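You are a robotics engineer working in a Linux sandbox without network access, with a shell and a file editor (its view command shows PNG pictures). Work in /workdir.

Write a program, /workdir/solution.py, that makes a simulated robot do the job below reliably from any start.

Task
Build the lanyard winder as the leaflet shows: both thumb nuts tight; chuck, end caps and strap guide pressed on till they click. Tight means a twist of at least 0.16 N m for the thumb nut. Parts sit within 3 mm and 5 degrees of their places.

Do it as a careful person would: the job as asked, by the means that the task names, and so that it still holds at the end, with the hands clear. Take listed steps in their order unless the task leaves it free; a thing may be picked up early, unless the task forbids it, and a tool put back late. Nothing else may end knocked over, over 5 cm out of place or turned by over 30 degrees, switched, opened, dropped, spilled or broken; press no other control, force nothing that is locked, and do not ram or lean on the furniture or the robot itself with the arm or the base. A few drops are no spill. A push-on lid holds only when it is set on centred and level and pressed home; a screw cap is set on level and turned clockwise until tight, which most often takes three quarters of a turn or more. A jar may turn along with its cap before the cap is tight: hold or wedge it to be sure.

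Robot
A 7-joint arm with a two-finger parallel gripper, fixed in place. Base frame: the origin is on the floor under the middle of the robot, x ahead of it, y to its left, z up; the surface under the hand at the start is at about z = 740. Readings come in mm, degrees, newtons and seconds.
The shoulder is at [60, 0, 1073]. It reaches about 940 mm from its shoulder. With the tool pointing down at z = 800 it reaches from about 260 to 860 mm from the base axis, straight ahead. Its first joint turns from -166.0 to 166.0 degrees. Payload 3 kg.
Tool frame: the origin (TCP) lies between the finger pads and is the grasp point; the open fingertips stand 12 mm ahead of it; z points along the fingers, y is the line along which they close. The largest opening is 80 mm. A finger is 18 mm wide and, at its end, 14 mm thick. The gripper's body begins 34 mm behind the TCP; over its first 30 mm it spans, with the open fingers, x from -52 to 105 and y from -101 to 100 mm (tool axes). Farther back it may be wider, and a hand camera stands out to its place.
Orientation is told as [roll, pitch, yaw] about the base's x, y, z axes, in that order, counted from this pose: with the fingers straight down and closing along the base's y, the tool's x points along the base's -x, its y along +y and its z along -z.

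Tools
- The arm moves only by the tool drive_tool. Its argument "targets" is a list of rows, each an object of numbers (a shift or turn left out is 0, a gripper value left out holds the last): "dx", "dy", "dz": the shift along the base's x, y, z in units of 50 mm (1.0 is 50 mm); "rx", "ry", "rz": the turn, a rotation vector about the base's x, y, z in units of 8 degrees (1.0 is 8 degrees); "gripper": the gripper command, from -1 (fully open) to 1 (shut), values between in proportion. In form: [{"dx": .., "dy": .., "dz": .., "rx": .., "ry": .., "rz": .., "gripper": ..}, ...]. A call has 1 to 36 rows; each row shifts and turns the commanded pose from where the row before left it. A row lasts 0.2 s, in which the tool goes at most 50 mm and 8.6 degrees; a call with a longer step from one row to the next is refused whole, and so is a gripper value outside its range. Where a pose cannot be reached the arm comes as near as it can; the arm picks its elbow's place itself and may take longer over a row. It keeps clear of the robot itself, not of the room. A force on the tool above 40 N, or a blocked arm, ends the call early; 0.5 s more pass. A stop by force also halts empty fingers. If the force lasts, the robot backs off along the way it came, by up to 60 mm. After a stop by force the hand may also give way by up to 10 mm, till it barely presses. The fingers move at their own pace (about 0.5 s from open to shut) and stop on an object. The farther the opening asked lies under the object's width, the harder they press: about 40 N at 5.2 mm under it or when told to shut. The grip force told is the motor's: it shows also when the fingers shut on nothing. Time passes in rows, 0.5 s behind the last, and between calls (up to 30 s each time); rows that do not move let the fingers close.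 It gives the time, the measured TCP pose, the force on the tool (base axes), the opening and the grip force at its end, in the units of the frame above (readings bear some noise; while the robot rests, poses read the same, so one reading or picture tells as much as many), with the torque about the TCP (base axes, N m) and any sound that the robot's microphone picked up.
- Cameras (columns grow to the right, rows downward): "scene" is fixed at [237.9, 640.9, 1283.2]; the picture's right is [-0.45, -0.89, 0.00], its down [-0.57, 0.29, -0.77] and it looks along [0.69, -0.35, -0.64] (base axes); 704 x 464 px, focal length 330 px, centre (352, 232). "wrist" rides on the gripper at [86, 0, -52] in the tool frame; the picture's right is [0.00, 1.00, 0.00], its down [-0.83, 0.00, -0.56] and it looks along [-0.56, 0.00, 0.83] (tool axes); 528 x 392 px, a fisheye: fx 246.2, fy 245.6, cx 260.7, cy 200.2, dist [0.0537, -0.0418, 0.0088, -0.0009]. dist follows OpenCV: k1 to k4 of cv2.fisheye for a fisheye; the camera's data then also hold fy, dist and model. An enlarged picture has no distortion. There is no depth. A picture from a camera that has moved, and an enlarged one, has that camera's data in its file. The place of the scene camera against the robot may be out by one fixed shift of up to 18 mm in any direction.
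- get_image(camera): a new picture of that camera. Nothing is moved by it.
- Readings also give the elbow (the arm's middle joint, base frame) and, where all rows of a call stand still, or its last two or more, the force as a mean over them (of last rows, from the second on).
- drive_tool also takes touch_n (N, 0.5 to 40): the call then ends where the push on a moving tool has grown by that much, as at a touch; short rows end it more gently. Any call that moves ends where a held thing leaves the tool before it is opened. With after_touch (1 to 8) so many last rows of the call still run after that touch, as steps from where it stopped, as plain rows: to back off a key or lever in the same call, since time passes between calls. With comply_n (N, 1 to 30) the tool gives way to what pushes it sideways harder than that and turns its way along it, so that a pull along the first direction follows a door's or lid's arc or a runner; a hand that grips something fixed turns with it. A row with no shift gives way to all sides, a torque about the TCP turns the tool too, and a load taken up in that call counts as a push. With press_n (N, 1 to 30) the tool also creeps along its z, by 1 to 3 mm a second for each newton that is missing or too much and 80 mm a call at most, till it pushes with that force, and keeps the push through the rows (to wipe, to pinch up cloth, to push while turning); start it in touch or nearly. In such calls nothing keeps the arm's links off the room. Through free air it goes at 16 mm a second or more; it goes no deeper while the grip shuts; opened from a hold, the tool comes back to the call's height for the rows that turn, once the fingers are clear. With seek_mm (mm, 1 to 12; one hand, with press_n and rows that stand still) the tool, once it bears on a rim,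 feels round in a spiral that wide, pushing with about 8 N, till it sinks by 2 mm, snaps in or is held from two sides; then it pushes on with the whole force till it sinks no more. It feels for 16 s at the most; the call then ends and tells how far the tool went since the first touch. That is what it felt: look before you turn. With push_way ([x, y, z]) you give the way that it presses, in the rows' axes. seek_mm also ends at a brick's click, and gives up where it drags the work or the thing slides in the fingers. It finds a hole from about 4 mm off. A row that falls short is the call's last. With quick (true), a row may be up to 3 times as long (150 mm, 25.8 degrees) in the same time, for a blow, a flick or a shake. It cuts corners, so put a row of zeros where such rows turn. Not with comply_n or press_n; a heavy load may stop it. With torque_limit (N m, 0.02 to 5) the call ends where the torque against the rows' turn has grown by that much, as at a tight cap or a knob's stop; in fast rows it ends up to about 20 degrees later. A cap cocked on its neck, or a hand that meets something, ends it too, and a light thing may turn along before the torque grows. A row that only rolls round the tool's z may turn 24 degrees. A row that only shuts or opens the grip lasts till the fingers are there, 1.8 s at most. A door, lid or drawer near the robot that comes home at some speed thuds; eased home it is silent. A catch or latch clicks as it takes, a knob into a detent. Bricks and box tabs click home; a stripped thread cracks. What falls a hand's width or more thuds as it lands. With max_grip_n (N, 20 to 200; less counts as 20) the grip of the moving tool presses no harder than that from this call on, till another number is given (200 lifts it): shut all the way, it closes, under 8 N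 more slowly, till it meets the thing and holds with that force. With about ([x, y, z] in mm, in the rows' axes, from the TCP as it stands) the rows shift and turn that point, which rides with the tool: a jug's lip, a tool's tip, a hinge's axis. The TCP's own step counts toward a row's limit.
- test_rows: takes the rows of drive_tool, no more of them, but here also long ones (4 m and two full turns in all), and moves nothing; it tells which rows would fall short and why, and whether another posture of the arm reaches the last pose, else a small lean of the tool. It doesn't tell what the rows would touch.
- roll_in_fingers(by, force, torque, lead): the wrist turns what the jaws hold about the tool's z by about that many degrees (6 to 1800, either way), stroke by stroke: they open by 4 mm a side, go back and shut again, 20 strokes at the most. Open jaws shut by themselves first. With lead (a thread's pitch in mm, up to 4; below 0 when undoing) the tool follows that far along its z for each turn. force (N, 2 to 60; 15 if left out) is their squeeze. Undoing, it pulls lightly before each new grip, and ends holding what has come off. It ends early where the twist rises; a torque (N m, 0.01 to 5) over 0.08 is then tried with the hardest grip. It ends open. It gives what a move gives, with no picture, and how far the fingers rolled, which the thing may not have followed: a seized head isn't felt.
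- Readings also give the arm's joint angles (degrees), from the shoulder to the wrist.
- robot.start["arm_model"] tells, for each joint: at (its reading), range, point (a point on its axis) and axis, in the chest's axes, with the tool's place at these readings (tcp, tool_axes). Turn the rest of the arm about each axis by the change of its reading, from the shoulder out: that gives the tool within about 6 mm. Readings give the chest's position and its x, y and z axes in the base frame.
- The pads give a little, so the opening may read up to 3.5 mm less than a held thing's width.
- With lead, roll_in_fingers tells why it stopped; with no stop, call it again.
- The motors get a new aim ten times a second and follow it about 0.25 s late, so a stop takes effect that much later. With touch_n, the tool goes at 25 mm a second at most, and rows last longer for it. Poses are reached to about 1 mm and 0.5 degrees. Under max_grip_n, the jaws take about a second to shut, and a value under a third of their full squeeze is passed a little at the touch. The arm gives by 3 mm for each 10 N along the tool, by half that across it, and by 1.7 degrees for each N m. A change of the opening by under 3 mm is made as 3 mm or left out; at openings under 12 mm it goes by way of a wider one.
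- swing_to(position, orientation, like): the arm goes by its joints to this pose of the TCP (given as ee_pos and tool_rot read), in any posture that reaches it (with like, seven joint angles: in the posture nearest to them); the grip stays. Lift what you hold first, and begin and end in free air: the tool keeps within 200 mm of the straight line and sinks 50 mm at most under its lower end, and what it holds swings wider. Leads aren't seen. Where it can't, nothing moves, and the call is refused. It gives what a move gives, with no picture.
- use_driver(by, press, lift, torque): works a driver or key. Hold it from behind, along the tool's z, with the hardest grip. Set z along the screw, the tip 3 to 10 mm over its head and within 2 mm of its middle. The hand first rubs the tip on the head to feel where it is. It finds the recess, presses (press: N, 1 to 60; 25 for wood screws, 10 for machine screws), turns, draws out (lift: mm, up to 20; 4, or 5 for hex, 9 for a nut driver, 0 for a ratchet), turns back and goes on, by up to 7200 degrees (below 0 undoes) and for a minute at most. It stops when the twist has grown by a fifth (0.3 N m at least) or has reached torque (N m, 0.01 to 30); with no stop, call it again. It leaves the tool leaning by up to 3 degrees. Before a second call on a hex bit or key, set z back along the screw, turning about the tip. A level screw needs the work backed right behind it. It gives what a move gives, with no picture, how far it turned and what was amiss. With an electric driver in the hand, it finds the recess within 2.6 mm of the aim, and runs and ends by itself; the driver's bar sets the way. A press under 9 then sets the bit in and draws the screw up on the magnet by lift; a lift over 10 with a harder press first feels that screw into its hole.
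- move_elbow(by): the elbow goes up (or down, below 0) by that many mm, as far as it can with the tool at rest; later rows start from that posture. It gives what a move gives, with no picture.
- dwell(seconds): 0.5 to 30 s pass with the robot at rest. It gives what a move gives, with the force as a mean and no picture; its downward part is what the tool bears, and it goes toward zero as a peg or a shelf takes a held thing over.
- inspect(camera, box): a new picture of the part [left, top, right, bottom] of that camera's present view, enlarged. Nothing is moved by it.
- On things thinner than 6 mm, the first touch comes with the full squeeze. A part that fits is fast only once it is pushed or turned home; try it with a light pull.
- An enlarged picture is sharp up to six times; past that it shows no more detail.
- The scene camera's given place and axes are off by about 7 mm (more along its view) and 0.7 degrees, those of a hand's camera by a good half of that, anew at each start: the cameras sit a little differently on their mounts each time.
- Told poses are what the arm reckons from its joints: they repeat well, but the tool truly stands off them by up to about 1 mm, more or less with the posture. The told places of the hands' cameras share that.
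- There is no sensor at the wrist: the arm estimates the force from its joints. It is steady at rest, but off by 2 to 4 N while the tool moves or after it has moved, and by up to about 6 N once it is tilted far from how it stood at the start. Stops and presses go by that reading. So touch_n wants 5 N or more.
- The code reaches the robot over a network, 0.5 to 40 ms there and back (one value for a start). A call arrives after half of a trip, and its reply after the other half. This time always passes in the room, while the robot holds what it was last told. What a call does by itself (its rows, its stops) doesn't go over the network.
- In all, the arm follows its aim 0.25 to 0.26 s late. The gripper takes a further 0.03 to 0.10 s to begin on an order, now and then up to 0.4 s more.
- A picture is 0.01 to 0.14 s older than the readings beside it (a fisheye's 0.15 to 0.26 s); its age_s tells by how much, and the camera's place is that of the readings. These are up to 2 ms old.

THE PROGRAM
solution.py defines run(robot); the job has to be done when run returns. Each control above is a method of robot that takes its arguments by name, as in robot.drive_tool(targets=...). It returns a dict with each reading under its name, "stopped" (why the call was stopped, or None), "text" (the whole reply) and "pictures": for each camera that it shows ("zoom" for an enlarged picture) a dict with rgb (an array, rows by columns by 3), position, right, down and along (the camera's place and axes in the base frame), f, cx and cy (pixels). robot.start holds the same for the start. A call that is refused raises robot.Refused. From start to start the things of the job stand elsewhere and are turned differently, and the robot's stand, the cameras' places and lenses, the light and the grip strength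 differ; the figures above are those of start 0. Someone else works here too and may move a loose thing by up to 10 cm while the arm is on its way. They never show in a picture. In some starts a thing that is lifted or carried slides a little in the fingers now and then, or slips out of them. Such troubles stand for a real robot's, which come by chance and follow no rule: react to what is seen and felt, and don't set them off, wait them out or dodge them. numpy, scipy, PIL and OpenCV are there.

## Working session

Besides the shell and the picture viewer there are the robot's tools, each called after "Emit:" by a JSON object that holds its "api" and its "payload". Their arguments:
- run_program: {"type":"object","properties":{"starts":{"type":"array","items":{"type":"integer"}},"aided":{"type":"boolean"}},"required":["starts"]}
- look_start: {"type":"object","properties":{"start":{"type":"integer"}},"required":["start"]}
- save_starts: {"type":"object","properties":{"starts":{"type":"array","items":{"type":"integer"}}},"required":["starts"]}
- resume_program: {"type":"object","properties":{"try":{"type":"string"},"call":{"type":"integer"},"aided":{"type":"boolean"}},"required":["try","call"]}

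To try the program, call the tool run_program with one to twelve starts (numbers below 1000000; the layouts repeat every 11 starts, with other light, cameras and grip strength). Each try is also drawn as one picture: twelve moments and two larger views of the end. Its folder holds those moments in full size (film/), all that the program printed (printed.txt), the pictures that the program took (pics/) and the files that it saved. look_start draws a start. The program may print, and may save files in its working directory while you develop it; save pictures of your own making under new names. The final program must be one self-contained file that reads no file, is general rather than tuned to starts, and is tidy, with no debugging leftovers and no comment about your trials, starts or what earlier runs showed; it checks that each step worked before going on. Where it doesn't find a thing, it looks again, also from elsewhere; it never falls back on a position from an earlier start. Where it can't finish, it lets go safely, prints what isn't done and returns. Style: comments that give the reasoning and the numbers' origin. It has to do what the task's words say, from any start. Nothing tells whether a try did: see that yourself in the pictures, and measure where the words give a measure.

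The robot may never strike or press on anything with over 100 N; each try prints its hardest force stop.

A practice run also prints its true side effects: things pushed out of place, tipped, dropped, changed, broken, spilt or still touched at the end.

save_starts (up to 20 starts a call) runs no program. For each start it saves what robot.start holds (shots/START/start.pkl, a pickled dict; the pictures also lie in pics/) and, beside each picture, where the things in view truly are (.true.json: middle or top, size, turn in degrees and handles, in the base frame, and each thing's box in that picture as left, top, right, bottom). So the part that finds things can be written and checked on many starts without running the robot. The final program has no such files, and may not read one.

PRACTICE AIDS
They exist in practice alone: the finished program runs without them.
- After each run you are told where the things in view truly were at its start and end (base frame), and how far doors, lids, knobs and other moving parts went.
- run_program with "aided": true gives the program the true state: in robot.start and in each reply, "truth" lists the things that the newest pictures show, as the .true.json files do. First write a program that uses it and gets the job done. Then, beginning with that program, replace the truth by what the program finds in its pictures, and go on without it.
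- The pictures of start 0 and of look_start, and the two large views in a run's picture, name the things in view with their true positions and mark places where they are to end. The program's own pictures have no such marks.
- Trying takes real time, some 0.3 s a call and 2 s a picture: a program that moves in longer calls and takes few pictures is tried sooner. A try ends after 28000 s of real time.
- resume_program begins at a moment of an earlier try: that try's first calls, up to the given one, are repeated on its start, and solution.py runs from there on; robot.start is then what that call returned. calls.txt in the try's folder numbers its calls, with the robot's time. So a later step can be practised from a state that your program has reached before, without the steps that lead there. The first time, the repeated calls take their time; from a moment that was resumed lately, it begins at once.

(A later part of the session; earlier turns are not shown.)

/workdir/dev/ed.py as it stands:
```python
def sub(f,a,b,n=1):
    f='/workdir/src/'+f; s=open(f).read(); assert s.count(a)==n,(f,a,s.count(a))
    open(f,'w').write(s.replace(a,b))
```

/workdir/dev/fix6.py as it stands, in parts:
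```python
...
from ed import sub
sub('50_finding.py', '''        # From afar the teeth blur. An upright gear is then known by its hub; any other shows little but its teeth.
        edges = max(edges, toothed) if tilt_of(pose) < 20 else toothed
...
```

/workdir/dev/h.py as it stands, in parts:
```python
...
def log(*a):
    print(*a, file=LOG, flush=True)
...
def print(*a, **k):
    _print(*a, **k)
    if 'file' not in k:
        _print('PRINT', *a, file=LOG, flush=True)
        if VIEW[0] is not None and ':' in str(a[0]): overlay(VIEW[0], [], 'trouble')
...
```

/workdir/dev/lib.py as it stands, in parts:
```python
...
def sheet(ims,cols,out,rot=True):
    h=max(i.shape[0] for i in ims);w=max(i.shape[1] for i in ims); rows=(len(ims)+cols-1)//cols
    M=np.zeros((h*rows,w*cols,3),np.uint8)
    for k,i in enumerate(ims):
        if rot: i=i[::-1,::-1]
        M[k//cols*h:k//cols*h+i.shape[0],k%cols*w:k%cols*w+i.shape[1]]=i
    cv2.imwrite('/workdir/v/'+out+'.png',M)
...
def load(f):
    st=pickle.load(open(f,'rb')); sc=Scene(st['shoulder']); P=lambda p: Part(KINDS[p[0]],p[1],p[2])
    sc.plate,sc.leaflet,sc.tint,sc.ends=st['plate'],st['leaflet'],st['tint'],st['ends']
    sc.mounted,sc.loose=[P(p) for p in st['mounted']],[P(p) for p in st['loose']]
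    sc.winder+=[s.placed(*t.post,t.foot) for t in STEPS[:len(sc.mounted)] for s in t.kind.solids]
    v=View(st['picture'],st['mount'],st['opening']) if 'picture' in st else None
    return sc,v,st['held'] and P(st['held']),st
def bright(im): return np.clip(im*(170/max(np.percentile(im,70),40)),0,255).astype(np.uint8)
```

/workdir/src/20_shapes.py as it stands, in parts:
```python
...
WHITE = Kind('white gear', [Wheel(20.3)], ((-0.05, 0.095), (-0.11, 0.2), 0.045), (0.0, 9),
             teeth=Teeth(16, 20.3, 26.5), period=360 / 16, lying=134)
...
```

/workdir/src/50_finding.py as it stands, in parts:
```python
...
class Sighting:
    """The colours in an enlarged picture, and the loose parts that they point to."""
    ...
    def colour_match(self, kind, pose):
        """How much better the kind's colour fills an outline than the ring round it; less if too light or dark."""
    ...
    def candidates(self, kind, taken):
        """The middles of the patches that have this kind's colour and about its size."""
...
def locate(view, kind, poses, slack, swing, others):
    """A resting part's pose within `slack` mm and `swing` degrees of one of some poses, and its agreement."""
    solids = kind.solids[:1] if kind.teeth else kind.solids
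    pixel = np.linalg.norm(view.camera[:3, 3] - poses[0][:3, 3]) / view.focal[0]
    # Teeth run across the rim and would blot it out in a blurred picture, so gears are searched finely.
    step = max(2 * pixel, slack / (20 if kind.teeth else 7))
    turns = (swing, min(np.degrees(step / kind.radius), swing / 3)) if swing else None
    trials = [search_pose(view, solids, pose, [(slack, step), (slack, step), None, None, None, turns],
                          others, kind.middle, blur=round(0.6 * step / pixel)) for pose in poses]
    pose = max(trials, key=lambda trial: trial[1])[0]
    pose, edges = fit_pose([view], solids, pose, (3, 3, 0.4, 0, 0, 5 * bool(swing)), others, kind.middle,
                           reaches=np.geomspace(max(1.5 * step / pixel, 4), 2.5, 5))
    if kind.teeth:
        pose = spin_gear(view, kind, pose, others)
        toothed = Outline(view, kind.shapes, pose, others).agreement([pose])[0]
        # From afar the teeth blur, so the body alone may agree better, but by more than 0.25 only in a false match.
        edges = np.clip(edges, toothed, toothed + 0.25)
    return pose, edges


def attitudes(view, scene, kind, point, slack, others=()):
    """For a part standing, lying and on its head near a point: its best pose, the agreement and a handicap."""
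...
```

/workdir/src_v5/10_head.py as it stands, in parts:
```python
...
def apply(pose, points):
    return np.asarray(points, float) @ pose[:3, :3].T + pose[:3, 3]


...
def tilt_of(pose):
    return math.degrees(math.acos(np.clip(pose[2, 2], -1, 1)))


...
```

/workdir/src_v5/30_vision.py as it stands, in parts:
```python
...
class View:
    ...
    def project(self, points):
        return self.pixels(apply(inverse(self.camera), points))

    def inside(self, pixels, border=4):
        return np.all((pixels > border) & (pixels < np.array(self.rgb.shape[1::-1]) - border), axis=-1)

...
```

```bash
cd /workdir && cat > dev/fix7.py <<'E'
import sys
sys.path.insert(0, 'dev')
from ed import sub
sub('50_finding.py', '''        # From afar the teeth blur, so the body alone may agree better, but by more than 0.25 only in a false match.
        edges = np.clip(edges, toothed, toothed + 0.25)
''', '''        # From afar the teeth blur, so the body alone may agree better. An overturned gear shows so little of its
        # body, though, that this may match by chance: there it counts for at most 0.25 more than the whole.
        edges = np.clip(edges, toothed, toothed + 0.25 if tilt_of(pose) > 20 else 1)
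''')
E
python dev/fix7.py; cat src/40_scene.py; sed -n 1,140p src/70_plans.py
```

```text
# ---------------------------------------------------------------- the arm's body

# Link lengths read off robot.start['arm_model']: shoulder to elbow, elbow to wrist, the wrist's offset
# from the tool's axis and that point's height over the TCP. The forearm's axis passes 12.1 degrees
# outside the elbow.
UPPER_ARM, FOREARM, WRIST_OFFSET, TOOL_LENGTH, FOREARM_SKEW = 326.6, 392.8, 88.0, 207.0, math.radians(12.1)

# The hand as boxes (x, y and z ranges in the tool frame), from the sizes given and from pictures of it: its
# body in three steps, the flange and the plug beside it, the block on its back, the camera and its bracket.
HAND = np.array([[(-21, 21), (-101, 101), (-60, -34)], [(-27, 27), (-103, 103), (-80, -60)],
                 [(-33, 33), (-104, 104), (-104, -80)], [(-46, 46), (-46, 46), (-160, -98)],
                 [(-24, 24), (40, 116), (-140, -70)], [(-52, -20), (-19, 19), (-78, -44)],
                 [(72, 110), (-18, 18), (-88, -48)], [(30, 92), (-8, 8), (-118, -70)]], float)


def unit(vectors):
    return vectors / np.maximum(np.linalg.norm(vectors, axis=-1, keepdims=True), 1e-9)


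def dot(a, b):
    return (a * b).sum(-1)


class Posture:
    """How the arm stands, with its elbow up, for each of some tool poses.

    The last joint turns 164 degrees either way from -45. A pose to work at keeps 16 degrees of that in hand,
    so that the poses which are passed on the way there (`passing`) still have 6.
    """

    def __init__(self, poses, shoulder, passing=False):
        across, closing, way, tcp = (poses[:, :3, k] for k in range(4))
        up = np.array([0, 0, 1.0])
        knuckle = tcp - TOOL_LENGTH * way
        offset = unit(knuckle - shoulder - way * dot(knuckle - shoulder, way)[:, None])
        # The wrist's offset lies in one plane with the forearm, which in turn depends on the wrist.
        for _ in range(14):
            wrist = knuckle - WRIST_OFFSET * offset
            span = np.linalg.norm(wrist - shoulder, axis=1)
            out = unit((wrist - shoulder) * [1, 1, 0])
            cosine = (FOREARM ** 2 + span ** 2 - UPPER_ARM ** 2) / (2 * FOREARM * span)
            slope = np.arcsin((shoulder[2] - wrist[:, 2]) / span) + np.arccos(np.clip(cosine, -1, 1))
            forearm = out * np.cos(slope + FOREARM_SKEW)[:, None] - up * np.sin(slope + FOREARM_SKEW)[:, None]
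            offset = unit(offset + 0.7 * (forearm - way * dot(forearm, way)[:, None]))
        self.elbow = wrist - FOREARM * (out * np.cos(slope)[:, None] - up * np.sin(slope)[:, None])
        left, hinge = np.cross(up, out), np.cross(way, offset)
        self.last_joint = wrap(np.degrees(np.arctan2(dot(offset, closing), -dot(offset, across))) + 45) - 45
        bend = np.degrees(np.arctan2(dot(forearm, offset), dot(forearm, way)))
        roll = np.degrees(np.arccos(np.clip(dot(-hinge, left), -1, 1)))
        # With the wrist nearly straight, or rolled past its side, the arm's control flips the forearm over.
        self.easy = ((span < UPPER_ARM + FOREARM - 1.5) & (span > 260) & (bend > 14) & (bend < 160)
                     & (roll < 95) & (abs(self.last_joint + 45) < 148 + 10 * passing))
        self.strain = (abs(self.last_joint + 20) / 40 + roll / 30 + np.maximum(45 - bend, 0) / 5
                       + np.maximum(span - 680, 0) / 7)
        # Balls round the wrist, the forearm (which bulges to the left) and the elbow.
        balls = [(knuckle + 35 * way, 56), (knuckle - 35 * way, 58), (wrist, 66), (wrist - 70 * hinge, 66),
                 (self.elbow + 60 * left, 85), (self.elbow - 60 * left, 85)]
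        balls += [(wrist - 60 * hinge - 90 * forearm, 62), (wrist - 40 * hinge - 180 * forearm, 70),
                  (wrist - 270 * forearm, 75)]
        self.centres = np.stack([ball[0] for ball in balls], 1)
        self.radii = np.array([ball[1] for ball in balls], float)


def box_corners(boxes):
    return np.array([list(itertools.product(*box)) for box in boxes])


HAND_CORNERS = box_corners(HAND)


def hand_boxes(opening, narrowest=None):
    """The two pads, the rest of the fingers and the hand, for all openings from `narrowest` on."""
    inner, outer = (opening if narrowest is None else narrowest) / 2, opening / 2
    fingers = [[(-9, 9), sorted((side * (inner + back), side * (outer + thick))), heights]
               for heights, back, thick in (((-7, 12.2), 0, 14.5), ((-16, -7), 6, 21), ((-34, -16), 10, 28))
               for side in (-1, 1)]
    return np.concatenate([fingers, HAND])


# ---------------------------------------------------------------- what stands where


class Part:
    """A part as it was seen. If it is `askew`, it may lean on something or lie on top of it."""

    def __init__(self, kind, pose, score=0.0, askew=False):
        self.kind, self.score = kind, score
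        self.put(pose, askew)

    def put(self, pose, askew=False):
        self.pose, self.middle, self.askew = pose, apply(pose, self.kind.middle), askew
        self.upright = tilt_of(pose) < 20 or self.kind is CRANK
        heights = apply(pose, self.kind.hull)[:, 2]
        self.bottom, self.top = heights.min(), heights.max()


class Scene:
    """What has been seen so far: the plate, the leaflet, the table's two ends and the parts."""

    def __init__(self, shoulder):
        self.shoulder = shoulder
        self.plate = self.leaflet = self.tint = None
        self.ends, self.mounted, self.loose = [], [], []
        self.winder = list(PLATE)  # The plate and the parts on it, as one shape.
        self.shunned = []  # Tool poses at which a grasp has failed.

    @property
    def table(self):
        return self.plate[2, 3]

    def unmounted(self):
        """The kinds of the parts that are still to be fitted, one entry for each part."""
        return [step.kind for step in STEPS[len(self.mounted):]]

    def within_ends(self, points):
        """How far points are from the nearer end of the table."""
        return np.min([(end[:3, 3] - points) @ end[:3, 0] for end in self.ends], 0)

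    def off_plate(self, points):
        return (abs(apply(inverse(self.plate), points)[..., :2]) - PLATE_HALF).max(-1)

    def surface_under(self, point):
        return np.array([point[0], point[1], self.table + PLATE_TOP * (self.off_plate(point) < 0)])

    def obstacles(self, without=None):
        """Points to keep clear of, and their thickness, leaving out the part or post that is aimed at."""
        clouds = [apply(self.plate, PLATE_CLOUD)]
        clouds += [apply(part.pose, part.kind.cloud) for part in self.mounted + self.loose if part is not without]
        points = np.vstack(clouds)
        if isinstance(without, tuple):
            points = points[np.linalg.norm(apply(inverse(self.plate), points)[:, :2] - without, axis=1) > 16]
        elif without is not None and without.kind is CRANK:
            points = np.vstack([points, apply(without.pose, HANDLE.cloud())])
        # The leaflet's points are 10 mm apart and 3 mm behind its face, and count as 5.5 mm thick.
        return (np.vstack([points, apply(self.leaflet, LEAFLET_CLOUD)]),
                np.r_[np.zeros(len(points)), np.full(len(LEAFLET_CLOUD), 5.5)])

    def clearance(self, poses, boxes, without=None, passing=False):
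        """For each tool pose the least gap that hand and arm leave, up to 25 mm; -99 if it is awkward."""
        poses, enough = np.asarray(poses), 25.0
        posture = Posture(poses, self.shoulder, passing)
        points, thickness = self.obstacles(without)
        middles, halves = boxes.mean(2), np.ptp(boxes, axis=2) / 2
        corners = box_corners(boxes)
        low, high = boxes[..., 0].min(0) - enough - 10, boxes[..., 1].max(0) + enough + 10
        gaps = np.full(len(poses), -99.0)
        for i in np.flatnonzero(posture.easy):
            hand, balls = apply(poses[i], corners), posture.centres[i]
            # A wall may stand at either end of the table, and its foot is found to about 10 mm.
            # The pads' height over the table is set with each grasp, so they are left out here.
            gap = min(enough, hand[2:, :, 2].min() - self.table, self.within_ends(hand).min() - 10,
                      (np.minimum(balls[:, 2] - self.table, self.within_ends(balls) - 10) - posture.radii).min())
            if gap > 0:
                local = apply(inverse(poses[i]), points)
                near = np.all((local > low) & (local < high), 1)
                if near.any():
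                    beyond = np.maximum(abs(local[near, None] - middles) - halves, 0)
                    gap = min(gap, (np.sqrt(dot(beyond, beyond).min(1)) - thickness[near]).min())
                high_up = points[:, 2] > (balls[:, 2] - posture.radii).min() - enough
                if high_up.any():
                    gap = min(gap, (cdist(points[high_up], balls) - posture.radii - thickness[high_up, None]).min())
            gaps[i] = gap
        return gaps


# ---------------------------------------------------------------- planning

# Where an upright part is held, as (the TCP's height over its foot, its width there). The fingertips,
# 12.2 mm ahead, stay just above the table, a gear's disc, the roller's lower flange or the chuck's
# shoulder. Bush and strap guide are held high, so that the palm clears the posts and the end caps.
HOLDS = {BUSH: (16.0, 22), CRANK: (24.0, 25.8), WHITE: (24.0, 25.8), BLUE: (24.0, 25.8), NUT: (17.0, 29.5),
         CHUCK: (34.5, 12.5), ROLLER: (17.5, 22), CAP: (15.0, 16), GUIDE: (30.0, 20)}
# Where a part that is not upright is held, as (a height on its axis, its width there), and how far
# from upright it may be let go: under two thirds of the angle at which it would tip.
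SIDE_HOLDS = {BUSH: (5.5, 22, 40), WHITE: (5, 53, 45), BLUE: (5, 47, 40), NUT: (9, 29.5, 34), CHUCK: (33, 70, 13),
              ROLLER: (14, 22, 28), CAP: (8, 16, 30), GUIDE: (24, 20, 10)}
LEAST_GAP = 2.5  # Poses are reached to 1 mm, and things are found to about as much.
PUSH_FITS = (CHUCK, CAP, GUIDE)
# A thumb nut sinks by 1.5 mm a turn. It is tightened to half as much again as the 0.16 N m asked for,
# which is still under the 0.3 N m at which the pads of a weak grip slip on it.
LEAD, TWIST, STROKE = 1.5, 0.24, 110


class Step:
    """A part to fit: on which post, the height of that post's top, and that of the part's foot once home."""

    def __init__(self, kind, where, post, entry, foot):
        self.kind, self.post, self.entry, self.foot, self.rise = kind, post, entry, foot, entry - foot
        self.name = f'{kind.name} on {where}'


# The leaflet's steps in their order. Heights are over the table.
STEPS = (
    [Step(BUSH, f'gear post {k + 1}', GEAR_POSTS[k], entry, 14) for k, entry in enumerate((62, 62, 49))]
    + [Step(kind, f'gear post {k + 1}', GEAR_POSTS[k], entry, 25)
       for k, (kind, entry) in enumerate(((CRANK, 62), (WHITE, 62), (BLUE, 49)))]
    + [Step(NUT, f'gear post {k + 1}', GEAR_POSTS[k], 62, 50.3) for k in (0, 1)]
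    + [Step(CHUCK, 'the blue gear', GEAR_POSTS[2], 57, 49)]
    + [Step(ROLLER, f'roller post {k + 1}', post, 110, 72) for k, post in enumerate(ROLLER_POSTS)]
    + [Step(CAP, f'roller post {k + 1}', post, 110, 101) for k, post in enumerate(ROLLER_POSTS)]
    + [Step(GUIDE, 'the square post', GUIDE_POST, 70, 60)])


class Grasp:
    """A way to take a part: the tool's pose, the part's width there and the opening to come in with.

    If the part is only to be set down elsewhere, `drop` is its pose as it is let go and `rest` its pose
    after that, `lack` degrees further on.
    """

    def __init__(self, tool, width, opening):
        self.tool, self.width, self.opening = tool, width, opening
        self.drop = self.rest = None
        self.cost = self.lack = 0.0


def clear_of(tool, floor, opening):
    """The tool's pose, raised as far as the fingertips need to stay 1.5 mm over a floor."""
    lowest = tool[2, 3] + tool[2, 2] * 12.2 - abs(tool[2, 0]) * 9 - abs(tool[2, 1]) * (opening / 2 + 14.5)
    return raised(tool, max(0.0, floor + 1.5 - lowest))


def boxes_round(kind, pose):
    """Boxes in the tool's frame round a held part, in slices, since it may stand aslant of the fingers."""
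    points = apply(pose, kind.cloud)
    slices = [points[abs(points[:, 0] - x) < 11] for x in np.arange(points[:, 0].min() + 8, points[:, 0].max() + 8, 16)]
    return np.array([np.c_[part.min(0), part.max(0)] for part in slices if len(part)])


def gripped(part, tool):
    """A part's pose in the tool's frame once the jaws have shut and so have squared it."""
    pose = inverse(tool) @ part.pose
    if part.upright or tilt_of(part.pose) > 160:
        return turn(*np.degrees(np.cross(pose[:3, 2], unit(pose[:3, 2] * [1, 0, 1])))) @ pose
    return pose


def hover_over(part, grasp):
    """The pose over a grasp from which the part is looked at: the fingertips are 12 mm above it."""
    return clear_of(grasp.tool, part.top + 12, grasp.opening)


def seat_yaws(scene, step):
    """The turns against the plate in which a part may sit: as the leaflet shows, and gears in mesh."""
    kind = step.kind
    if not kind.period:
        return np.arange(0, 360, 10.0)
    first = 0.0
    if kind in (WHITE, BLUE):
        # The gears stand in a row along x: where the last one has a tooth, this one needs a gap.
        last = next(part for part in reversed(scene.mounted) if part.kind.teeth)
        teeth = heading((inverse(scene.plate) @ last.pose)[:, 0]) * last.kind.teeth.count
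        first = 180 + (180 - wrap(teeth)) / kind.teeth.count
    return first + np.arange(round(360 / kind.period)) * kind.period


def cramp(gap):
    """What a narrow gap counts against a plan; 14 mm are plenty."""
    return 2 * (14 - np.minimum(gap, 14))


def best_seat(scene, step, in_hand, opening):
    """The seat that suits hand and arm best for a part held at `in_hand`, and its cost; None if there is none."""
    seats = np.array([scene.plate @ shift(*step.post, step.foot) @ turn(z=yaw) for yaw in seat_yaws(scene, step)])
    tools = seats @ inverse(in_hand)
    boxes = hand_boxes(opening, HOLDS[step.kind][1])
    boxes[:2, 2, 1] -= 8  # The fingertips are meant to end close over the plate, the gears or a roller.
    gaps = np.minimum(*(scene.clearance(raised(tools, rise), boxes, step.post)
                        for rise in (0, step.rise + 14)))
    costs = np.where(gaps < LEAST_GAP, np.inf, cramp(gaps) + Posture(tools, scene.shoulder).strain)
    return (seats[costs.argmin()] if costs.min() < np.inf else None), costs.min()


def best_turn(scene, step, tool, boxes, sweep=0):
    """The tool's pose turned about the post to where it has most room while it sweeps clockwise; or None."""
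    tools = np.array([moved_to(turn(z=-yaw) @ tool, tool[:3, 3]) for yaw in range(0, 360, 10)])
    gaps = scene.clearance(tools, boxes, step.post)
    costs = np.where(gaps < LEAST_GAP, np.inf, cramp(gaps) + Posture(tools, scene.shoulder).strain)
    costs = np.mean([np.roll(costs, -k) for k in range(sweep // 10 + 1)], 0)
    return tools[costs.argmin()] if costs.min() < np.inf else None


def roomy(scene, part, grasps):
    """Those of a part's grasps that leave room all the way down and haven't failed; the easiest come first."""
    for failed in scene.shunned:
        grasps = [grasp for grasp in grasps if np.linalg.norm(np.r_[difference(grasp.tool, failed)]) > 14]
    handicaps = {grasp: grasp.cost for grasp in grasps}
    for share in (0, 0.5, 1):
        if not grasps:
            return []
        tools = np.array([raised(grasp.tool, share * (hover_over(part, grasp) - grasp.tool)[2, 3]) for grasp in grasps])
        gaps, sizes = np.zeros(len(grasps)), np.array([(grasp.opening, grasp.width) for grasp in grasps])
        for opening, width in np.unique(sizes, axis=0):
            alike = np.all(sizes == (opening, width), 1)
            # The crank's handle counts as an obstacle, so jaws that are to close on it are checked while open.
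            boxes = hand_boxes(opening, None if part.kind is CRANK else width)
            gaps[alike] = scene.clearance(tools[alike], boxes, part)
        for grasp, gap, strain in zip(grasps, gaps, Posture(tools, scene.shoulder).strain):
            grasp.cost = max(grasp.cost, handicaps[grasp] + cramp(gap) + strain + 0.3 * (180 - tilt_of(grasp.tool)))
        grasps = [grasp for grasp, gap in zip(grasps, gaps) if gap >= LEAST_GAP]
    return sorted(grasps, key=lambda grasp: grasp.cost)
```

```bash
cd /workdir && sed -n 141,400p src/70_plans.py; cat dev/r1.py
```

```text
def grasps_of(part, leans, rolls=(0,), play=14, pitch=10, anyhow=False):
    """The ways to close on a part: leaning and rolled by these angles, with this play between the jaws.

    Round parts are tried every `pitch` degrees. A lying part is taken across and the crank wheel by its hub;
    `anyhow` also allows the one to be taken end on and the other by its handle.
    """
    kind, grasps = part.kind, []
    yaws = np.arange(0, 360, pitch if kind.teeth or not kind.period else kind.period)
    height, width = (HOLDS if part.upright else SIDE_HOLDS)[kind][:2]
    if part.upright:
        holds = [((0, 0, height), width, yaws + 90 * (kind is CHUCK))]
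        holds += [(HANDLE.at + (0, 0, 41), 12.4, yaws)] * (anyhow and kind is CRANK)
    elif tilt_of(part.pose) > 160:
        holds = [((0, 0, height), width, yaws + heading(part.pose[:, 0]))]
    else:
        yaws = heading(part.pose[:, 2]) + np.array([0, 180])
        length = np.ptp(apply(part.pose, kind.hull) @ unit(part.pose[:3, 2] * [1, 1, 0]))
        holds = [((0, 0, height), width, yaws)] + [(kind.middle, length, yaws + 90)] * anyhow
    for point, width, yaws in holds:
        # The roller's jaws have to pass its upper flange.
        opening = min(width + play + 5 * (kind is ROLLER), 80)
        for yaw, lean, roll in itertools.product(yaws, leans, rolls):
            if part.upright:
                # The hand follows any slant of the part, and its fingertips keep their height for any lean.
                tool = raised(tool_pose(point, yaw, lean), 12.2 * (math.cos(math.radians(lean)) - 1)) @ turn(x=roll)
                tool = part.pose @ clear_of(tool, 10 * bool(kind.teeth), opening)
            else:
                tool = tool_pose(apply(part.pose, point), yaw, lean) @ turn(x=roll)
            grasps.append(Grasp(clear_of(tool, part.bottom + 1.2, opening), width, opening))
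            grasps[-1].cost = 60 * abs(tool[2, 1])
    return grasps


def plan_to_fit(scene, part, step):
    """A grasp from above with which the part can go on to its post, or None."""
    best = None
    for grasp in roomy(scene, part, grasps_of(part, (0, -5, 5, -10, 10)))[:40] if part.upright else []:
        if best and (grasp.cost + 4 >= best.cost or not part.kind.period):
            break
        grasp.cost += best_seat(scene, step, gripped(part, grasp.tool), grasp.opening - 6)[1]
        if grasp.cost < (best.cost if best else np.inf):
            best = grasp
    return best


def rate_places(scene, part, places):
    """The room that a part would have at each place, and a cost that also counts the reach and the way there."""
    points = scene.obstacles(part)[0]
    # Tall things and walls are in the way of the hand's body too, which is far wider than the fingers.
    tall = points[:, 2] > scene.table + 52
    room = (cdist(places[:, :2], points[:, :2]) - 60 * tall).min(1)
    room = np.minimum(room, scene.within_ends(places) - 100) - part.kind.radius
    # From 780 mm on, the hand has to lean outward to get there.
    reach = np.linalg.norm((places - scene.shoulder)[:, :2], axis=1)
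    return room, (abs(reach - 560) / 4 + np.maximum(reach - 780, 0) - np.minimum(room, 110)
                  + np.linalg.norm(places - part.middle, axis=1) / 25)


def free_places(scene, part):
    """Places on the table with room for the hand all round, within easy reach; the best come first."""
    places = apply(scene.plate, [(x, y, 0) for x in range(-480, 481, 30) for y in range(-320, 61, 30)])
    room, cost = rate_places(scene, part, places)
    chosen = []
    for k in np.argsort(cost):
        if room[k] > 20 and len(chosen) < 5 and all(np.linalg.norm(places[k] - other) > 70 for other in chosen):
            chosen.append(places[k])
    return chosen


def grounded(part, spin):
    """The part's pose once it is turned by `spin` and set on a floor at the origin."""
    pose = spin @ shift(*-part.middle) @ part.pose
    return raised(pose, -apply(pose, part.kind.hull)[:, 2].min())


def swung(part, tool, angle):
    """The same for a turn about the jaws' closing line."""
    return grounded(part, turn(*tool[:3, 1] * angle))


def settled(part):
    """The same for the least turn that brings the part into an attitude in which it can rest."""
    tilt = tilt_of(part.pose)
    rest = min(part.kind.tilts, key=lambda other: abs(other - tilt))
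    return grounded(part, turn(*unit(np.cross([0, 0, 1], part.pose[:3, 2])) * (rest - tilt)))


def turn_overs(part):
    """Grasps with which the hand can bring a part upright, or from its head on to its side."""
    kind, tilt, grasps = part.kind, tilt_of(part.pose), []
    most = SIDE_HOLDS[kind][2]
    for grasp in grasps_of(part, np.arange(-54, 55, 3)):
        if tilt > 160:
            angles = [180 - kind.lying, kind.lying - 180]
        else:
            angles = [math.copysign(tilt, np.cross(part.pose[:3, 2], [0, 0, 1]) @ grasp.tool[:3, 1])]
        for angle, lack in itertools.product(angles, (0, most / 2, most)):
            drop = swung(part, grasp.tool, angle - math.copysign(lack, angle))
            release = clear_of(drop @ inverse(part.pose) @ grasp.tool, 0, 0)
            if apply(release, HAND_CORNERS)[..., 2].min() > LEAST_GAP:
                option = Grasp(part.pose @ inverse(drop) @ release, grasp.width, grasp.opening)
                option.drop, option.rest, option.lack = drop, swung(part, grasp.tool, angle), lack
                grasps.append(option)
                break
    return grasps


def plan_to_set_down(scene, part, grasps, goes_on):
    """The first of these grasps with which the part can be set down so that it `goes_on`, or None."""
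    places = free_places(scene, part)
    for grasp, place in itertools.product(grasps[:8], places):
        frames = np.array([shift(*place) @ turn(z=yaw) for yaw in range(0, 360, 15)])
        tools = frames @ grasp.drop @ inverse(gripped(part, grasp.tool))
        gaps = np.minimum(*(scene.clearance(raised(tools, rise), hand_boxes(grasp.opening, grasp.width), part)
                            for rise in (0, 60)))
        for k in np.argsort(Posture(tools, scene.shoulder).strain + cramp(gaps))[:12]:
            if gaps[k] >= LEAST_GAP and goes_on(frames[k] @ grasp.rest):
                grasp.drop, grasp.rest = frames[k] @ grasp.drop, frames[k] @ grasp.rest
                return grasp
    return None


def plan(scene, part, step, depth=2):
    """The next grasp of a part on its way to its post: to fit it, to turn it over, or to bring it nearer."""
    def goes_on(pose):
        before = part.pose, part.askew
        part.put(pose)
        further = plan(scene, part, step, 0 if part.upright else 1)
        part.put(*before)
        return further is not None

    grasp = None if part.askew else plan_to_fit(scene, part, step)
    if grasp is None and depth > 0 and not part.upright:
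        options = sorted(roomy(scene, part, turn_overs(part)), key=lambda option: option.cost + 0.5 * option.lack)
        grasp = plan_to_set_down(scene, part, options, goes_on)
    # In a tight spot the jaws come in narrower and may be rolled a little; the part then rolls with them.
    for fineness in ({}, {'rolls': (0, -6, 6) if part.upright else (0,), 'play': 9, 'pitch': 6}):
        if grasp is None and depth > 1:
            options = roomy(scene, part, grasps_of(part, np.arange(-45, 46, 5), anyhow=True, **fineness))[:8]
            for option in options:
                option.drop = option.rest = settled(part)
            grasp = plan_to_set_down(scene, part, options, goes_on)
    return grasp


def plan_to_drag(scene, part):
    """For a part that no grasp gets at: a pose with the shut fingers on its top, and a shift toward room; or None."""
    cloud = apply(part.pose, part.kind.cloud)
    top = part.middle.copy() if part.upright else apply(part.pose, (0, 0, SIDE_HOLDS[part.kind][0]))
    top[2] = cloud[np.linalg.norm((cloud - top)[:, :2], axis=1) < 15, 2].max()
    inward, touches = unit((scene.shoulder - top) * [1, 1, 0]), []
    points = [top, top + min(part.kind.radius / 3, 10) * inward]
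    if part.kind is CRANK:
        # At the end of the arm's reach, the near rim of its disc may be all that can be touched.
        points += [apply(part.pose, (0, 0, 10)) + apply(turn(z=side), 49 * inward) for side in (0, -30, 30)]
    attitudes_of_hand = itertools.product(range(0, 360, 12), range(-48, 49, 12), (0, -12, 12, -24, 24))
    for point, (yaw, lean, roll) in itertools.product(points, attitudes_of_hand):
        tool = tool_pose(point, yaw, lean) @ turn(x=roll)
        # The lowest edge or corner of the fingertips, 18 x 28 mm, is what touches.
        touches.append(Grasp(tool @ shift(*np.sign(tool[2, :2].round(2)) * (9, 14), -12.2), 0, 0))
        touches[-1].cost = 3 * math.dist(point, top) + abs(roll)
    touches = roomy(scene, part, touches)[:40]
    shifts = np.array([turn(z=way)[:3, 0] * length for way in range(0, 360, 15) for length in (35, 70)])
    others = scene.obstacles(part)[0]
    others = others[(others[:, 2] > part.bottom + 2) & (np.linalg.norm(others - top, axis=1) < 170)]
    others = np.vstack([others, scene.shoulder])

    def gap(step):
        return min(cdist(cloud + step, others).min(), 7)

    for step in shifts[np.argsort(rate_places(scene, part, scene.surface_under(top) + shifts)[1])]:
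        way = np.linspace(0, step, 8)[1:]
        if min(map(gap, way)) > gap(0) - 1:
            for touch in touches:
                if scene.clearance([shift(*x) @ touch.tool for x in way], hand_boxes(0), part).min() >= LEAST_GAP:
                    return touch, step
    return None


def route(scene, start, goal, boxes):
    """Legs from one pose to another as (end, row length in mm), as low and direct as leaves room; or None."""
    hub = apply(scene.plate, (0, -60, 0))
    ends = np.minimum(scene.clearance([start, goal], boxes, passing=True), 15)
    ends[ends == -99] = 0
    tried = {}

    def pace(first, last):
        """The row length for a leg, or 0: 15 mm of room are asked for, except over and near an end that has less."""
        key = np.round([first, last], 2).tobytes()
        if key not in tried:
            poses = np.array(glide(first, last, scene.shoulder, 16))
            gaps = scene.clearance(poses, boxes, passing=True)
            away = np.array([np.linalg.norm((poses - end)[:, :2, 3], axis=1) for end in (start, goal)])
            at_ends = np.maximum(0.8 * ends - 1, ends - 2.5)
            wanted = np.minimum(15, (at_ends[:, None] + 0.03 * np.maximum(away - 50, 0)).min(0))
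            # However tight an end is, only a way straight up or down may graze anything.
            if not np.allclose(raised(first, (last - first)[2, 3]), last, atol=0.01):
                wanted = np.maximum(wanted, LEAST_GAP)
            # An awkward posture at the start must not keep the arm from leaving it.
            leaving = (gaps == -99) & (np.linalg.norm((poses - start)[:, :3, 3], axis=1) < 60)
            tried[key] = 0 if np.any((gaps < wanted) & ~leaving) else float(np.clip(4 + 2 * gaps.min(), 12, 45))
        return tried[key]

    def way_out(pose, height, share, climb):
        """Up by `climb` at most, or back along the fingers, then up to `height`, drawn in by a share and righted."""
        first = raised(pose, np.clip(scene.table + height - pose[2, 3], 0, climb)) if climb else pose @ shift(z=-130)
        tilt, yaw = tilt_and_yaw(pose, scene.shoulder)
        point = first[:3, 3] + share * (hub - first[:3, 3])
        point[2] = max(scene.table + height, first[2, 3])
        return [first, shift(*point) @ turn(*tilt * max(0, 1 - 2 * share)) @ turn(z=yaw) @ DOWN]

    def detour(way):
        return way[0] + sum(200 * share - climb / 10 for share, climb in way[1:])

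    # The heights range from just over the loose parts to over the leaflet.
    exits = [(0, 400), (0.15, 400), (0.5, 400), (0.15, 15), (0.5, 15), (0, 0), (0.5, 0)]
    for height, out, back in sorted(itertools.product((95, 130, 165, 225, 315), exits, exits), key=detour):
        stops = [start]
        for pose in (*way_out(start, height, *out), *way_out(goal, height, *back)[::-1], goal):
            if not np.allclose(pose, stops[-1], atol=0.01):
                stops.append(pose)
        legs = list(zip(stops, stops[1:]))
        # The legs at the ends are shared by many ways, so they are tried first.
        if all(pace(*leg) for leg in legs[:2] + legs[::-1]):
            return [(last, pace(first, last)) for first, last in legs]
    return None


def aimed_at(point, distance, yaw, lean):
    """The tool's pose at which the camera looks at a point from this far."""
    pose = tool_pose((0, 0, 0), yaw, lean)
    return moved_to(pose, point - apply(pose @ TOLD_MOUNT, (0, 0, distance)))


def viewpoints(scene, point, distance, boxes, variant=0):
    """Poses with room to spare from which the camera sees a point past the leaflet; `variant` varies the side."""
    bearing = heading(point - scene.shoulder) + (0, 40, -40)[variant % 3]
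    leaflet = apply(scene.leaflet, LEAFLET_CLOUD)
    for farther, lean, yaw in itertools.product((1, 1.3, 1.6), (10, -8, -25), (0, 30, -30, 60, -60)):
        pose = aimed_at(point, farther * distance, bearing + yaw, lean)
        eye = (pose @ TOLD_MOUNT)[:3, 3]
        if scene.clearance([pose], boxes)[0] > 20 and cdist(np.linspace(point, eye, 20)[2:], leaflet).min() > 22:
            yield pose
def run(robot):
    job = begin(robot, '/workdir/runs/032_start120/s_drop7.pkl')
    step = STEPS[7]; job.held = None
    try:
        job.recover()
        job.persist(step.name, partial(job.fetch, step)); print('OK')
    except Exception: print(traceback.format_exc())
```

```bash
cd /workdir && awk '/state drop4/{f=1} f' runs/035_start116/log.txt | grep -v '^winder_in\|^see_mounted' | grep -v '^  #' | cut -c1-230 | awk '/blue gear on/{exit} 1' | head -80; grep -B3 "held up (None)" runs/035_start116/log.txt | cut -c1-420 | head -24
```

```text
== state drop4 call 479
PRINT white gear on gear post 2: the white gear left the fingers
take_in []
take_in []
take_in []
find_askew white gear [611.2  107.7  753.38] None
===== white gear on gear post 2 real 500 cpu 79
take_in []
take_in []
take_in []
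take_in []
find_askew white gear [611.76 107.51 765.38] None
take_in [('blue gear', [487.0, 314.0, 755.0], 0, np.float64(0.96))]
take_in [('blue gear', [488.0, 315.0, 755.0], 0, np.float64(1.09))]
take_in [('roller', [731.0, -238.0, 753.0], 90, np.float64(0.97))]
take_in [('chuck', [507.0, -489.0, 752.0], 108, np.float64(1.32)), ('end cap', [534.0, -239.0, 746.0], 0, np.float64(1.32)), ('end cap', [525.0, -389.0, 746.0], 0, np.float64(1.29)), ('thumb nut', [394.0, -285.0, 747.0], 0, np.flo
take_in [('end cap', [525.0, -388.0, 746.0], 0, np.float64(1.34)), ('chuck', [507.0, -489.0, 752.0], 108, np.float64(1.27)), ('roller', [491.0, -298.0, 753.0], 0, np.float64(1.25)), ('thumb nut', [394.0, -285.0, 747.0], 0, np.floa
take_in [('thumb nut', [736.0, -288.0, 747.0], 0, np.float64(1.23)), ('roller', [702.0, -220.0, 753.0], 0, np.float64(1.15)), ('strap guide', [652.0, -330.0, 749.0], 90, np.float64(1.13))]
take_in [('end cap', [534.0, -239.0, 746.0], 0, np.float64(1.43)), ('end cap', [833.0, -193.0, 746.0], 0, np.float64(1.3)), ('roller', [618.0, -255.0, 753.0], 0, np.float64(1.3)), ('thumb nut', [737.0, -289.0, 747.0], 0, np.float6
take_in [('end cap', [832.0, -193.0, 746.0], 0, np.float64(1.12))]
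take_in []
take_in []
take_in []
take_in []
take_in []
find_askew white gear [619.82 118.9  739.3 ] None
take_in [('end cap', [534.0, -239.0, 746.0], 0, np.float64(1.37)), ('thumb nut', [736.0, -289.0, 747.0], 0, np.float64(1.22)), ('roller', [702.0, -220.0, 753.0], 0, np.float64(1.16)), ('roller', [617.0, -255.0, 753.0], 0, np.float
take_in [('end cap', [534.0, -239.0, 746.0], 0, np.float64(1.42)), ('roller', [618.0, -255.0, 753.0], 0, np.float64(1.24)), ('end cap', [833.0, -192.0, 746.0], 0, np.float64(1.22)), ('roller', [703.0, -220.0, 753.0], 0, np.float64
take_in [('end cap', [534.0, -240.0, 746.0], 0, np.float64(1.34)), ('roller', [617.0, -256.0, 753.0], 0, np.float64(1.18)), ('strap guide', [652.0, -331.0, 749.0], 90, np.float64(1.12)), ('end cap', [829.0, -195.0, 747.0], 90, np.
find_askew white gear [ 619.17 -101.1   739.46] None
take_in [('blue gear', [487.0, 315.0, 755.0], 0, np.float64(0.97))]
take_in [('blue gear', [487.0, 316.0, 755.0], 0, np.float64(1.04)), ('white gear', [313.0, 98.0, 757.0], 134, np.float64(0.87))]
take_in []
take_in [('blue gear', [488.0, 316.0, 755.0], 0, np.float64(1.06))]
take_in [('end cap', [534.0, -238.0, 746.0], 0, np.float64(1.32)), ('end cap', [525.0, -388.0, 746.0], 0, np.float64(1.31)), ('strap guide', [653.0, -329.0, 749.0], 90, np.float64(1.3)), ('thumb nut', [394.0, -286.0, 747.0], 0, np
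take_in [('end cap', [526.0, -389.0, 746.0], 0, np.float64(1.32)), ('thumb nut', [394.0, -286.0, 747.0], 0, np.float64(1.32)), ('strap guide', [653.0, -330.0, 749.0], 90, np.float64(1.19)), ('chuck', [507.0, -489.0, 752.0], 108, n
take_in [('end cap', [525.0, -388.0, 746.0], 0, np.float64(1.39)), ('end cap', [833.0, -192.0, 746.0], 0, np.float64(1.37)), ('thumb nut', [737.0, -288.0, 747.0], 0, np.float64(1.33)), ('strap guide', [653.0, -329.0, 749.0], 90, n
take_in [('end cap', [534.0, -239.0, 746.0], 0, np.float64(1.45)), ('thumb nut', [737.0, -288.0, 747.0], 0, np.float64(1.3)), ('end cap', [833.0, -192.0, 746.0], 0, np.float64(1.3)), ('roller', [618.0, -255.0, 753.0], 0, np.float6
take_in [('roller', [702.0, -220.0, 753.0], 0, np.float64(1.27))]
take_in []
take_in []
PRINT white gear on gear post 2: no white gear can be found or reached
take_in []
take_in []
take_in []
find_askew white gear [702.6  357.7  739.38] None
===== white gear on gear post 2 real 619 cpu 110
take_in [('blue gear', [487.0, 314.0, 755.0], 0, np.float64(0.94))]
take_in [('blue gear', [487.0, 315.0, 755.0], 0, np.float64(1.04))]
take_in [('roller', [730.0, -238.0, 753.0], 90, np.float64(0.9))]
take_in [('end cap', [534.0, -239.0, 746.0], 0, np.float64(1.33)), ('end cap', [525.0, -389.0, 746.0], 0, np.float64(1.28)), ('chuck', [507.0, -489.0, 752.0], 108, np.float64(1.28)), ('thumb nut', [394.0, -286.0, 747.0], 0, np.flo
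take_in [('end cap', [525.0, -389.0, 746.0], 0, np.float64(1.32)), ('chuck', [507.0, -490.0, 752.0], 108, np.float64(1.27)), ('roller', [491.0, -298.0, 753.0], 0, np.float64(1.25)), ('thumb nut', [395.0, -286.0, 747.0], 0, np.floa
take_in [('thumb nut', [737.0, -289.0, 747.0], 0, np.float64(1.26)), ('roller', [703.0, -220.0, 753.0], 0, np.float64(1.16)), ('strap guide', [653.0, -330.0, 749.0], 90, np.float64(1.13))]
take_in [('end cap', [534.0, -239.0, 746.0], 0, np.float64(1.42)), ('end cap', [833.0, -193.0, 746.0], 0, np.float64(1.3)), ('roller', [618.0, -256.0, 753.0], 0, np.float64(1.3)), ('thumb nut', [737.0, -289.0, 747.0], 0, np.float6
take_in [('end cap', [833.0, -193.0, 746.0], 0, np.float64(1.17))]
take_in []
take_in []
take_in []
take_in []
take_in []
find_askew white gear [619.82 118.9  739.3 ] None
take_in [('end cap', [534.0, -239.0, 746.0], 0, np.float64(1.36)), ('thumb nut', [736.0, -289.0, 747.0], 0, np.float64(1.21)), ('roller', [617.0, -255.0, 753.0], 0, np.float64(1.17)), ('roller', [702.0, -220.0, 753.0], 0, np.float
take_in [('end cap', [534.0, -239.0, 746.0], 0, np.float64(1.42)), ('end cap', [833.0, -192.0, 746.0], 0, np.float64(1.29)), ('roller', [618.0, -255.0, 753.0], 0, np.float64(1.22)), ('roller', [703.0, -220.0, 753.0], 0, np.float64
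take_in [('end cap', [534.0, -240.0, 746.0], 0, np.float64(1.33)), ('roller', [617.0, -256.0, 753.0], 0, np.float64(1.18)), ('strap guide', [652.0, -331.0, 749.0], 90, np.float64(1.14)), ('end cap', [828.0, -194.0, 747.0], 90, np.
find_askew white gear [ 619.17 -101.1   739.46] None
take_in [('blue gear', [487.0, 315.0, 755.0], 0, np.float64(0.99))]
take_in [('blue gear', [488.0, 315.0, 755.0], 0, np.float64(1.06)), ('white gear', [313.0, 98.0, 757.0], 134, np.float64(0.86))]
take_in []
take_in [('blue gear', [488.0, 317.0, 755.0], 0, np.float64(1.08))]
take_in [('end cap', [525.0, -388.0, 746.0], 0, np.float64(1.32)), ('end cap', [534.0, -238.0, 746.0], 0, np.float64(1.3)), ('strap guide', [653.0, -329.0, 749.0], 90, np.float64(1.29)), ('thumb nut', [394.0, -285.0, 747.0], 0, np
take_in [('end cap', [526.0, -389.0, 746.0], 0, np.float64(1.33)), ('end cap', [535.0, -239.0, 746.0], 0, np.float64(1.32)), ('thumb nut', [394.0, -286.0, 747.0], 0, np.float64(1.28)), ('chuck', [507.0, -489.0, 752.0], 108, np.flo
take_in [('thumb nut', [737.0, -288.0, 747.0], 0, np.float64(1.31)), ('strap guide', [653.0, -329.0, 749.0], 90, np.float64(1.22)), ('end cap', [832.0, -192.0, 746.0], 0, np.float64(1.18))]
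take_in [('end cap', [833.0, -192.0, 746.0], 0, np.float64(1.32)), ('thumb nut', [737.0, -288.0, 747.0], 0, np.float64(1.31)), ('roller', [618.0, -255.0, 753.0], 0, np.float64(1.28)), ('strap guide', [653.0, -329.0, 749.0], 90, np
take_in [('roller', [702.0, -220.0, 753.0], 0, np.float64(1.23))]
take_in []
take_in []
PRINT white gear on gear post 2: no white gear can be found or reached
take_in []
take_in []
take_in []
take_in []
  #744 d {5} t1029 P640.2 330.6 1073.3 R-0.1 10.0 29.0 F0.4 0.2 0.2 T-0.07 0.2 0.04 w0.0/35  out of reach, approached as far as the arm can: row 4 (row 4: joint 1 at its end (1 is at the shoulder); short by 29.0 mm and 2.0 degrees) @j [164, -65, -90, 72, -62, 107, 29]
    aim reset [ -4.6  -69.17   0.17  -0.08  -0.05  -5.35]
PRINT white gear on gear post 2: the arm was held up (None)
--
take_in []
  #793 d {5} t1097 P639.9 330.9 1073.0 R0.2 10.0 29.3 F1.0 0.7 0.6 T-0.06 0.17 -0.11 w0.0/34  out of reach, approached as far as the arm can: row 4 (row 4: joint 1 at its end (1 is at the shoulder); short by 29.0 mm and 2.0 degrees) @j [164, -62, -93, 72, -58, 104, 28]
    aim reset [ -4.9  -68.87  -0.13   0.17   0.1   -5.1 ]
PRINT white gear on gear post 2: the arm was held up (None)
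--
take_in []
  #1891 d {5} t2535 P693.1 280.7 1073.2 R-0.2 9.9 69.0 F-0.1 1.2 -0.3 T-0.16 0.04 -0.07 w49.8/0  out of reach, approached as far as the arm can: row 4 (row 4: joint 1 at its end (1 is at the shoulder); short by 35.0 mm and 2.0 degrees) @j [164, -64, -94, 67, -67, 106, -18]
    aim reset [ -9.63 -77.54   0.07   0.03  -0.22  -5.33]
PRINT end cap on roller post 3: the arm was held up (None)
--
take_in []
  #1990 d {5} t2649 P693.7 280.2 1073.5 R-0.2 10.0 69.0 F0.8 0.5 -0.2 T0.11 0.23 -0.06 w49.8/0  out of reach, approached as far as the arm can: row 4 (row 4: joint 1 at its end (1 is at the shoulder); short by 35.0 mm and 2.0 degrees) @j [164, -66, -91, 66, -70, 108, -18]
    aim reset [ -9.03 -78.04   0.37  -0.06  -0.19  -5.33]
PRINT end cap on roller post 3: the arm was held up (None)
```

```bash
cd /workdir && cat > dev/t24.py <<'E'
exec(open('/workdir/dev/lib.py').read())
import re
ims=[]
p=np.array([313,98,757.])
for f in sorted(glob.glob('runs/035_start116/v???_z.pkl')):
    n=int(f.split('/v')[1].split('_')[0])
    if not 510<=n<=575: continue
    sc,v,held,st=load(f)
    if not v.inside(v.project(p),-30): continue
    s=Sighting(v,sc)
    r=[(round(tilt_of(pose)),round(float(e),2),round(float(s.colour_match(WHITE,pose)),2),apply(pose,WHITE.middle)[:2].round().tolist(),pose) for pose,e,h in attitudes(v,sc,WHITE,p,11)]
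    print(n,[x[:4] for x in r],[c[:2].round().tolist() for c in s.candidates(WHITE,np.zeros_like(s.open))])
    im=bright(v.rgb[...,::-1]); im[~s.open]//=2
    ims.append(cv2.resize(im,(400,400)))
sheet(ims,3,'head')
for d in sorted(glob.glob('runs/036*')+glob.glob('runs/031*')):
    J=np.array([eval(l.split('@j')[1]) for l in open(d+'/log.txt') if '@j' in l])
    print(d,J.min(0),J.max(0))
E
python dev/t24.py
```

```text
519 [(0, 0.27, 0.63, [310.0, 108.0]), (134, 0.54, 0.83, [313.0, 97.0]), (180, 0.36, 0.78, [303.0, 104.0])] [[316.0, 103.0]]
522 [(0, 0.17, 0.49, [321.0, 97.0]), (134, 0.61, 0.67, [314.0, 98.0]), (180, 0.22, 0.41, [304.0, 91.0])] [[312.0, 104.0], [708.0, -218.0]]
567 [(0, 0.32, 0.62, [317.0, 95.0]), (134, 0.61, 0.89, [313.0, 98.0]), (180, 0.26, 0.55, [323.0, 98.0])] [[308.0, 104.0], [754.0, 404.0]]
570 [(0, 0.16, 0.55, [309.0, 107.0]), (134, 0.56, 0.62, [313.0, 98.0]), (180, 0.15, 0.55, [307.0, 105.0])] [[316.0, 103.0]]
574 [(0, 0.29, 0.25, [305.0, 87.0]), (134, 0.63, 0.72, [313.0, 98.0]), (180, 0.27, 0.43, [310.0, 92.0])] [[310.0, 109.0]]
runs/031_start100 [ -34  -45  -38   32  -46   14 -157] [ 79  83  42 161  94 120 100]
runs/031_start101 [ -94  -59  -42   45  -34   15 -178] [ 26  79  58 151  43 102  77]
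runs/031_start102 [ -93  -57  -31   36  -23   -3 -184] [ 28  81  49 148  67 104  70]
runs/031_start103 [ -65  -46  -48   41  -70   10 -175] [ 50  78  51 158  76 117 110]
runs/031_start104 [ -40  -45  -39   38  -53   15 -179] [ 60  84  42 154  45 117  80]
runs/031_start105 [ -50  -44  -40   40  -66    9 -167] [ 93  79  50 159  56  91  68]
runs/031_start106 [ -40  -45  -30   39  -51    1 -162] [ 57  73  36 151  50 119  92]
runs/031_start107 [ -91  -47  -73   39  -79    5 -189] [ 32  79  39 150  36 106  81]
runs/031_start108 [ -63  -47  -58   33  -36   18 -179] [ 68  83  37 150  34 107  90]
runs/031_start109 [ -42  -44  -19   32  -55   14 -134] [ 59  88  45 153  31 114  74]
runs/031_start110 [ -46  -46  -44   45  -44    8 -158] [ 53  80  47 161  35 108  81]
runs/036_start121 [ -46  -45  -51   47  -44    7 -154] [ 55  79  47 161  36 112  79]
runs/036_start122 [ -41  -45  -44   48  -30   15 -158] [ 69  75  36 162  96 123  94]
runs/036_start123 [ -75  -50  -27   31  -53   14 -178] [ 14  88  30 151  31 108  76]
runs/036_start124 [-110  -61  -31   33  -30   11 -176] [ 24  80  57 148  65 105  77]
```

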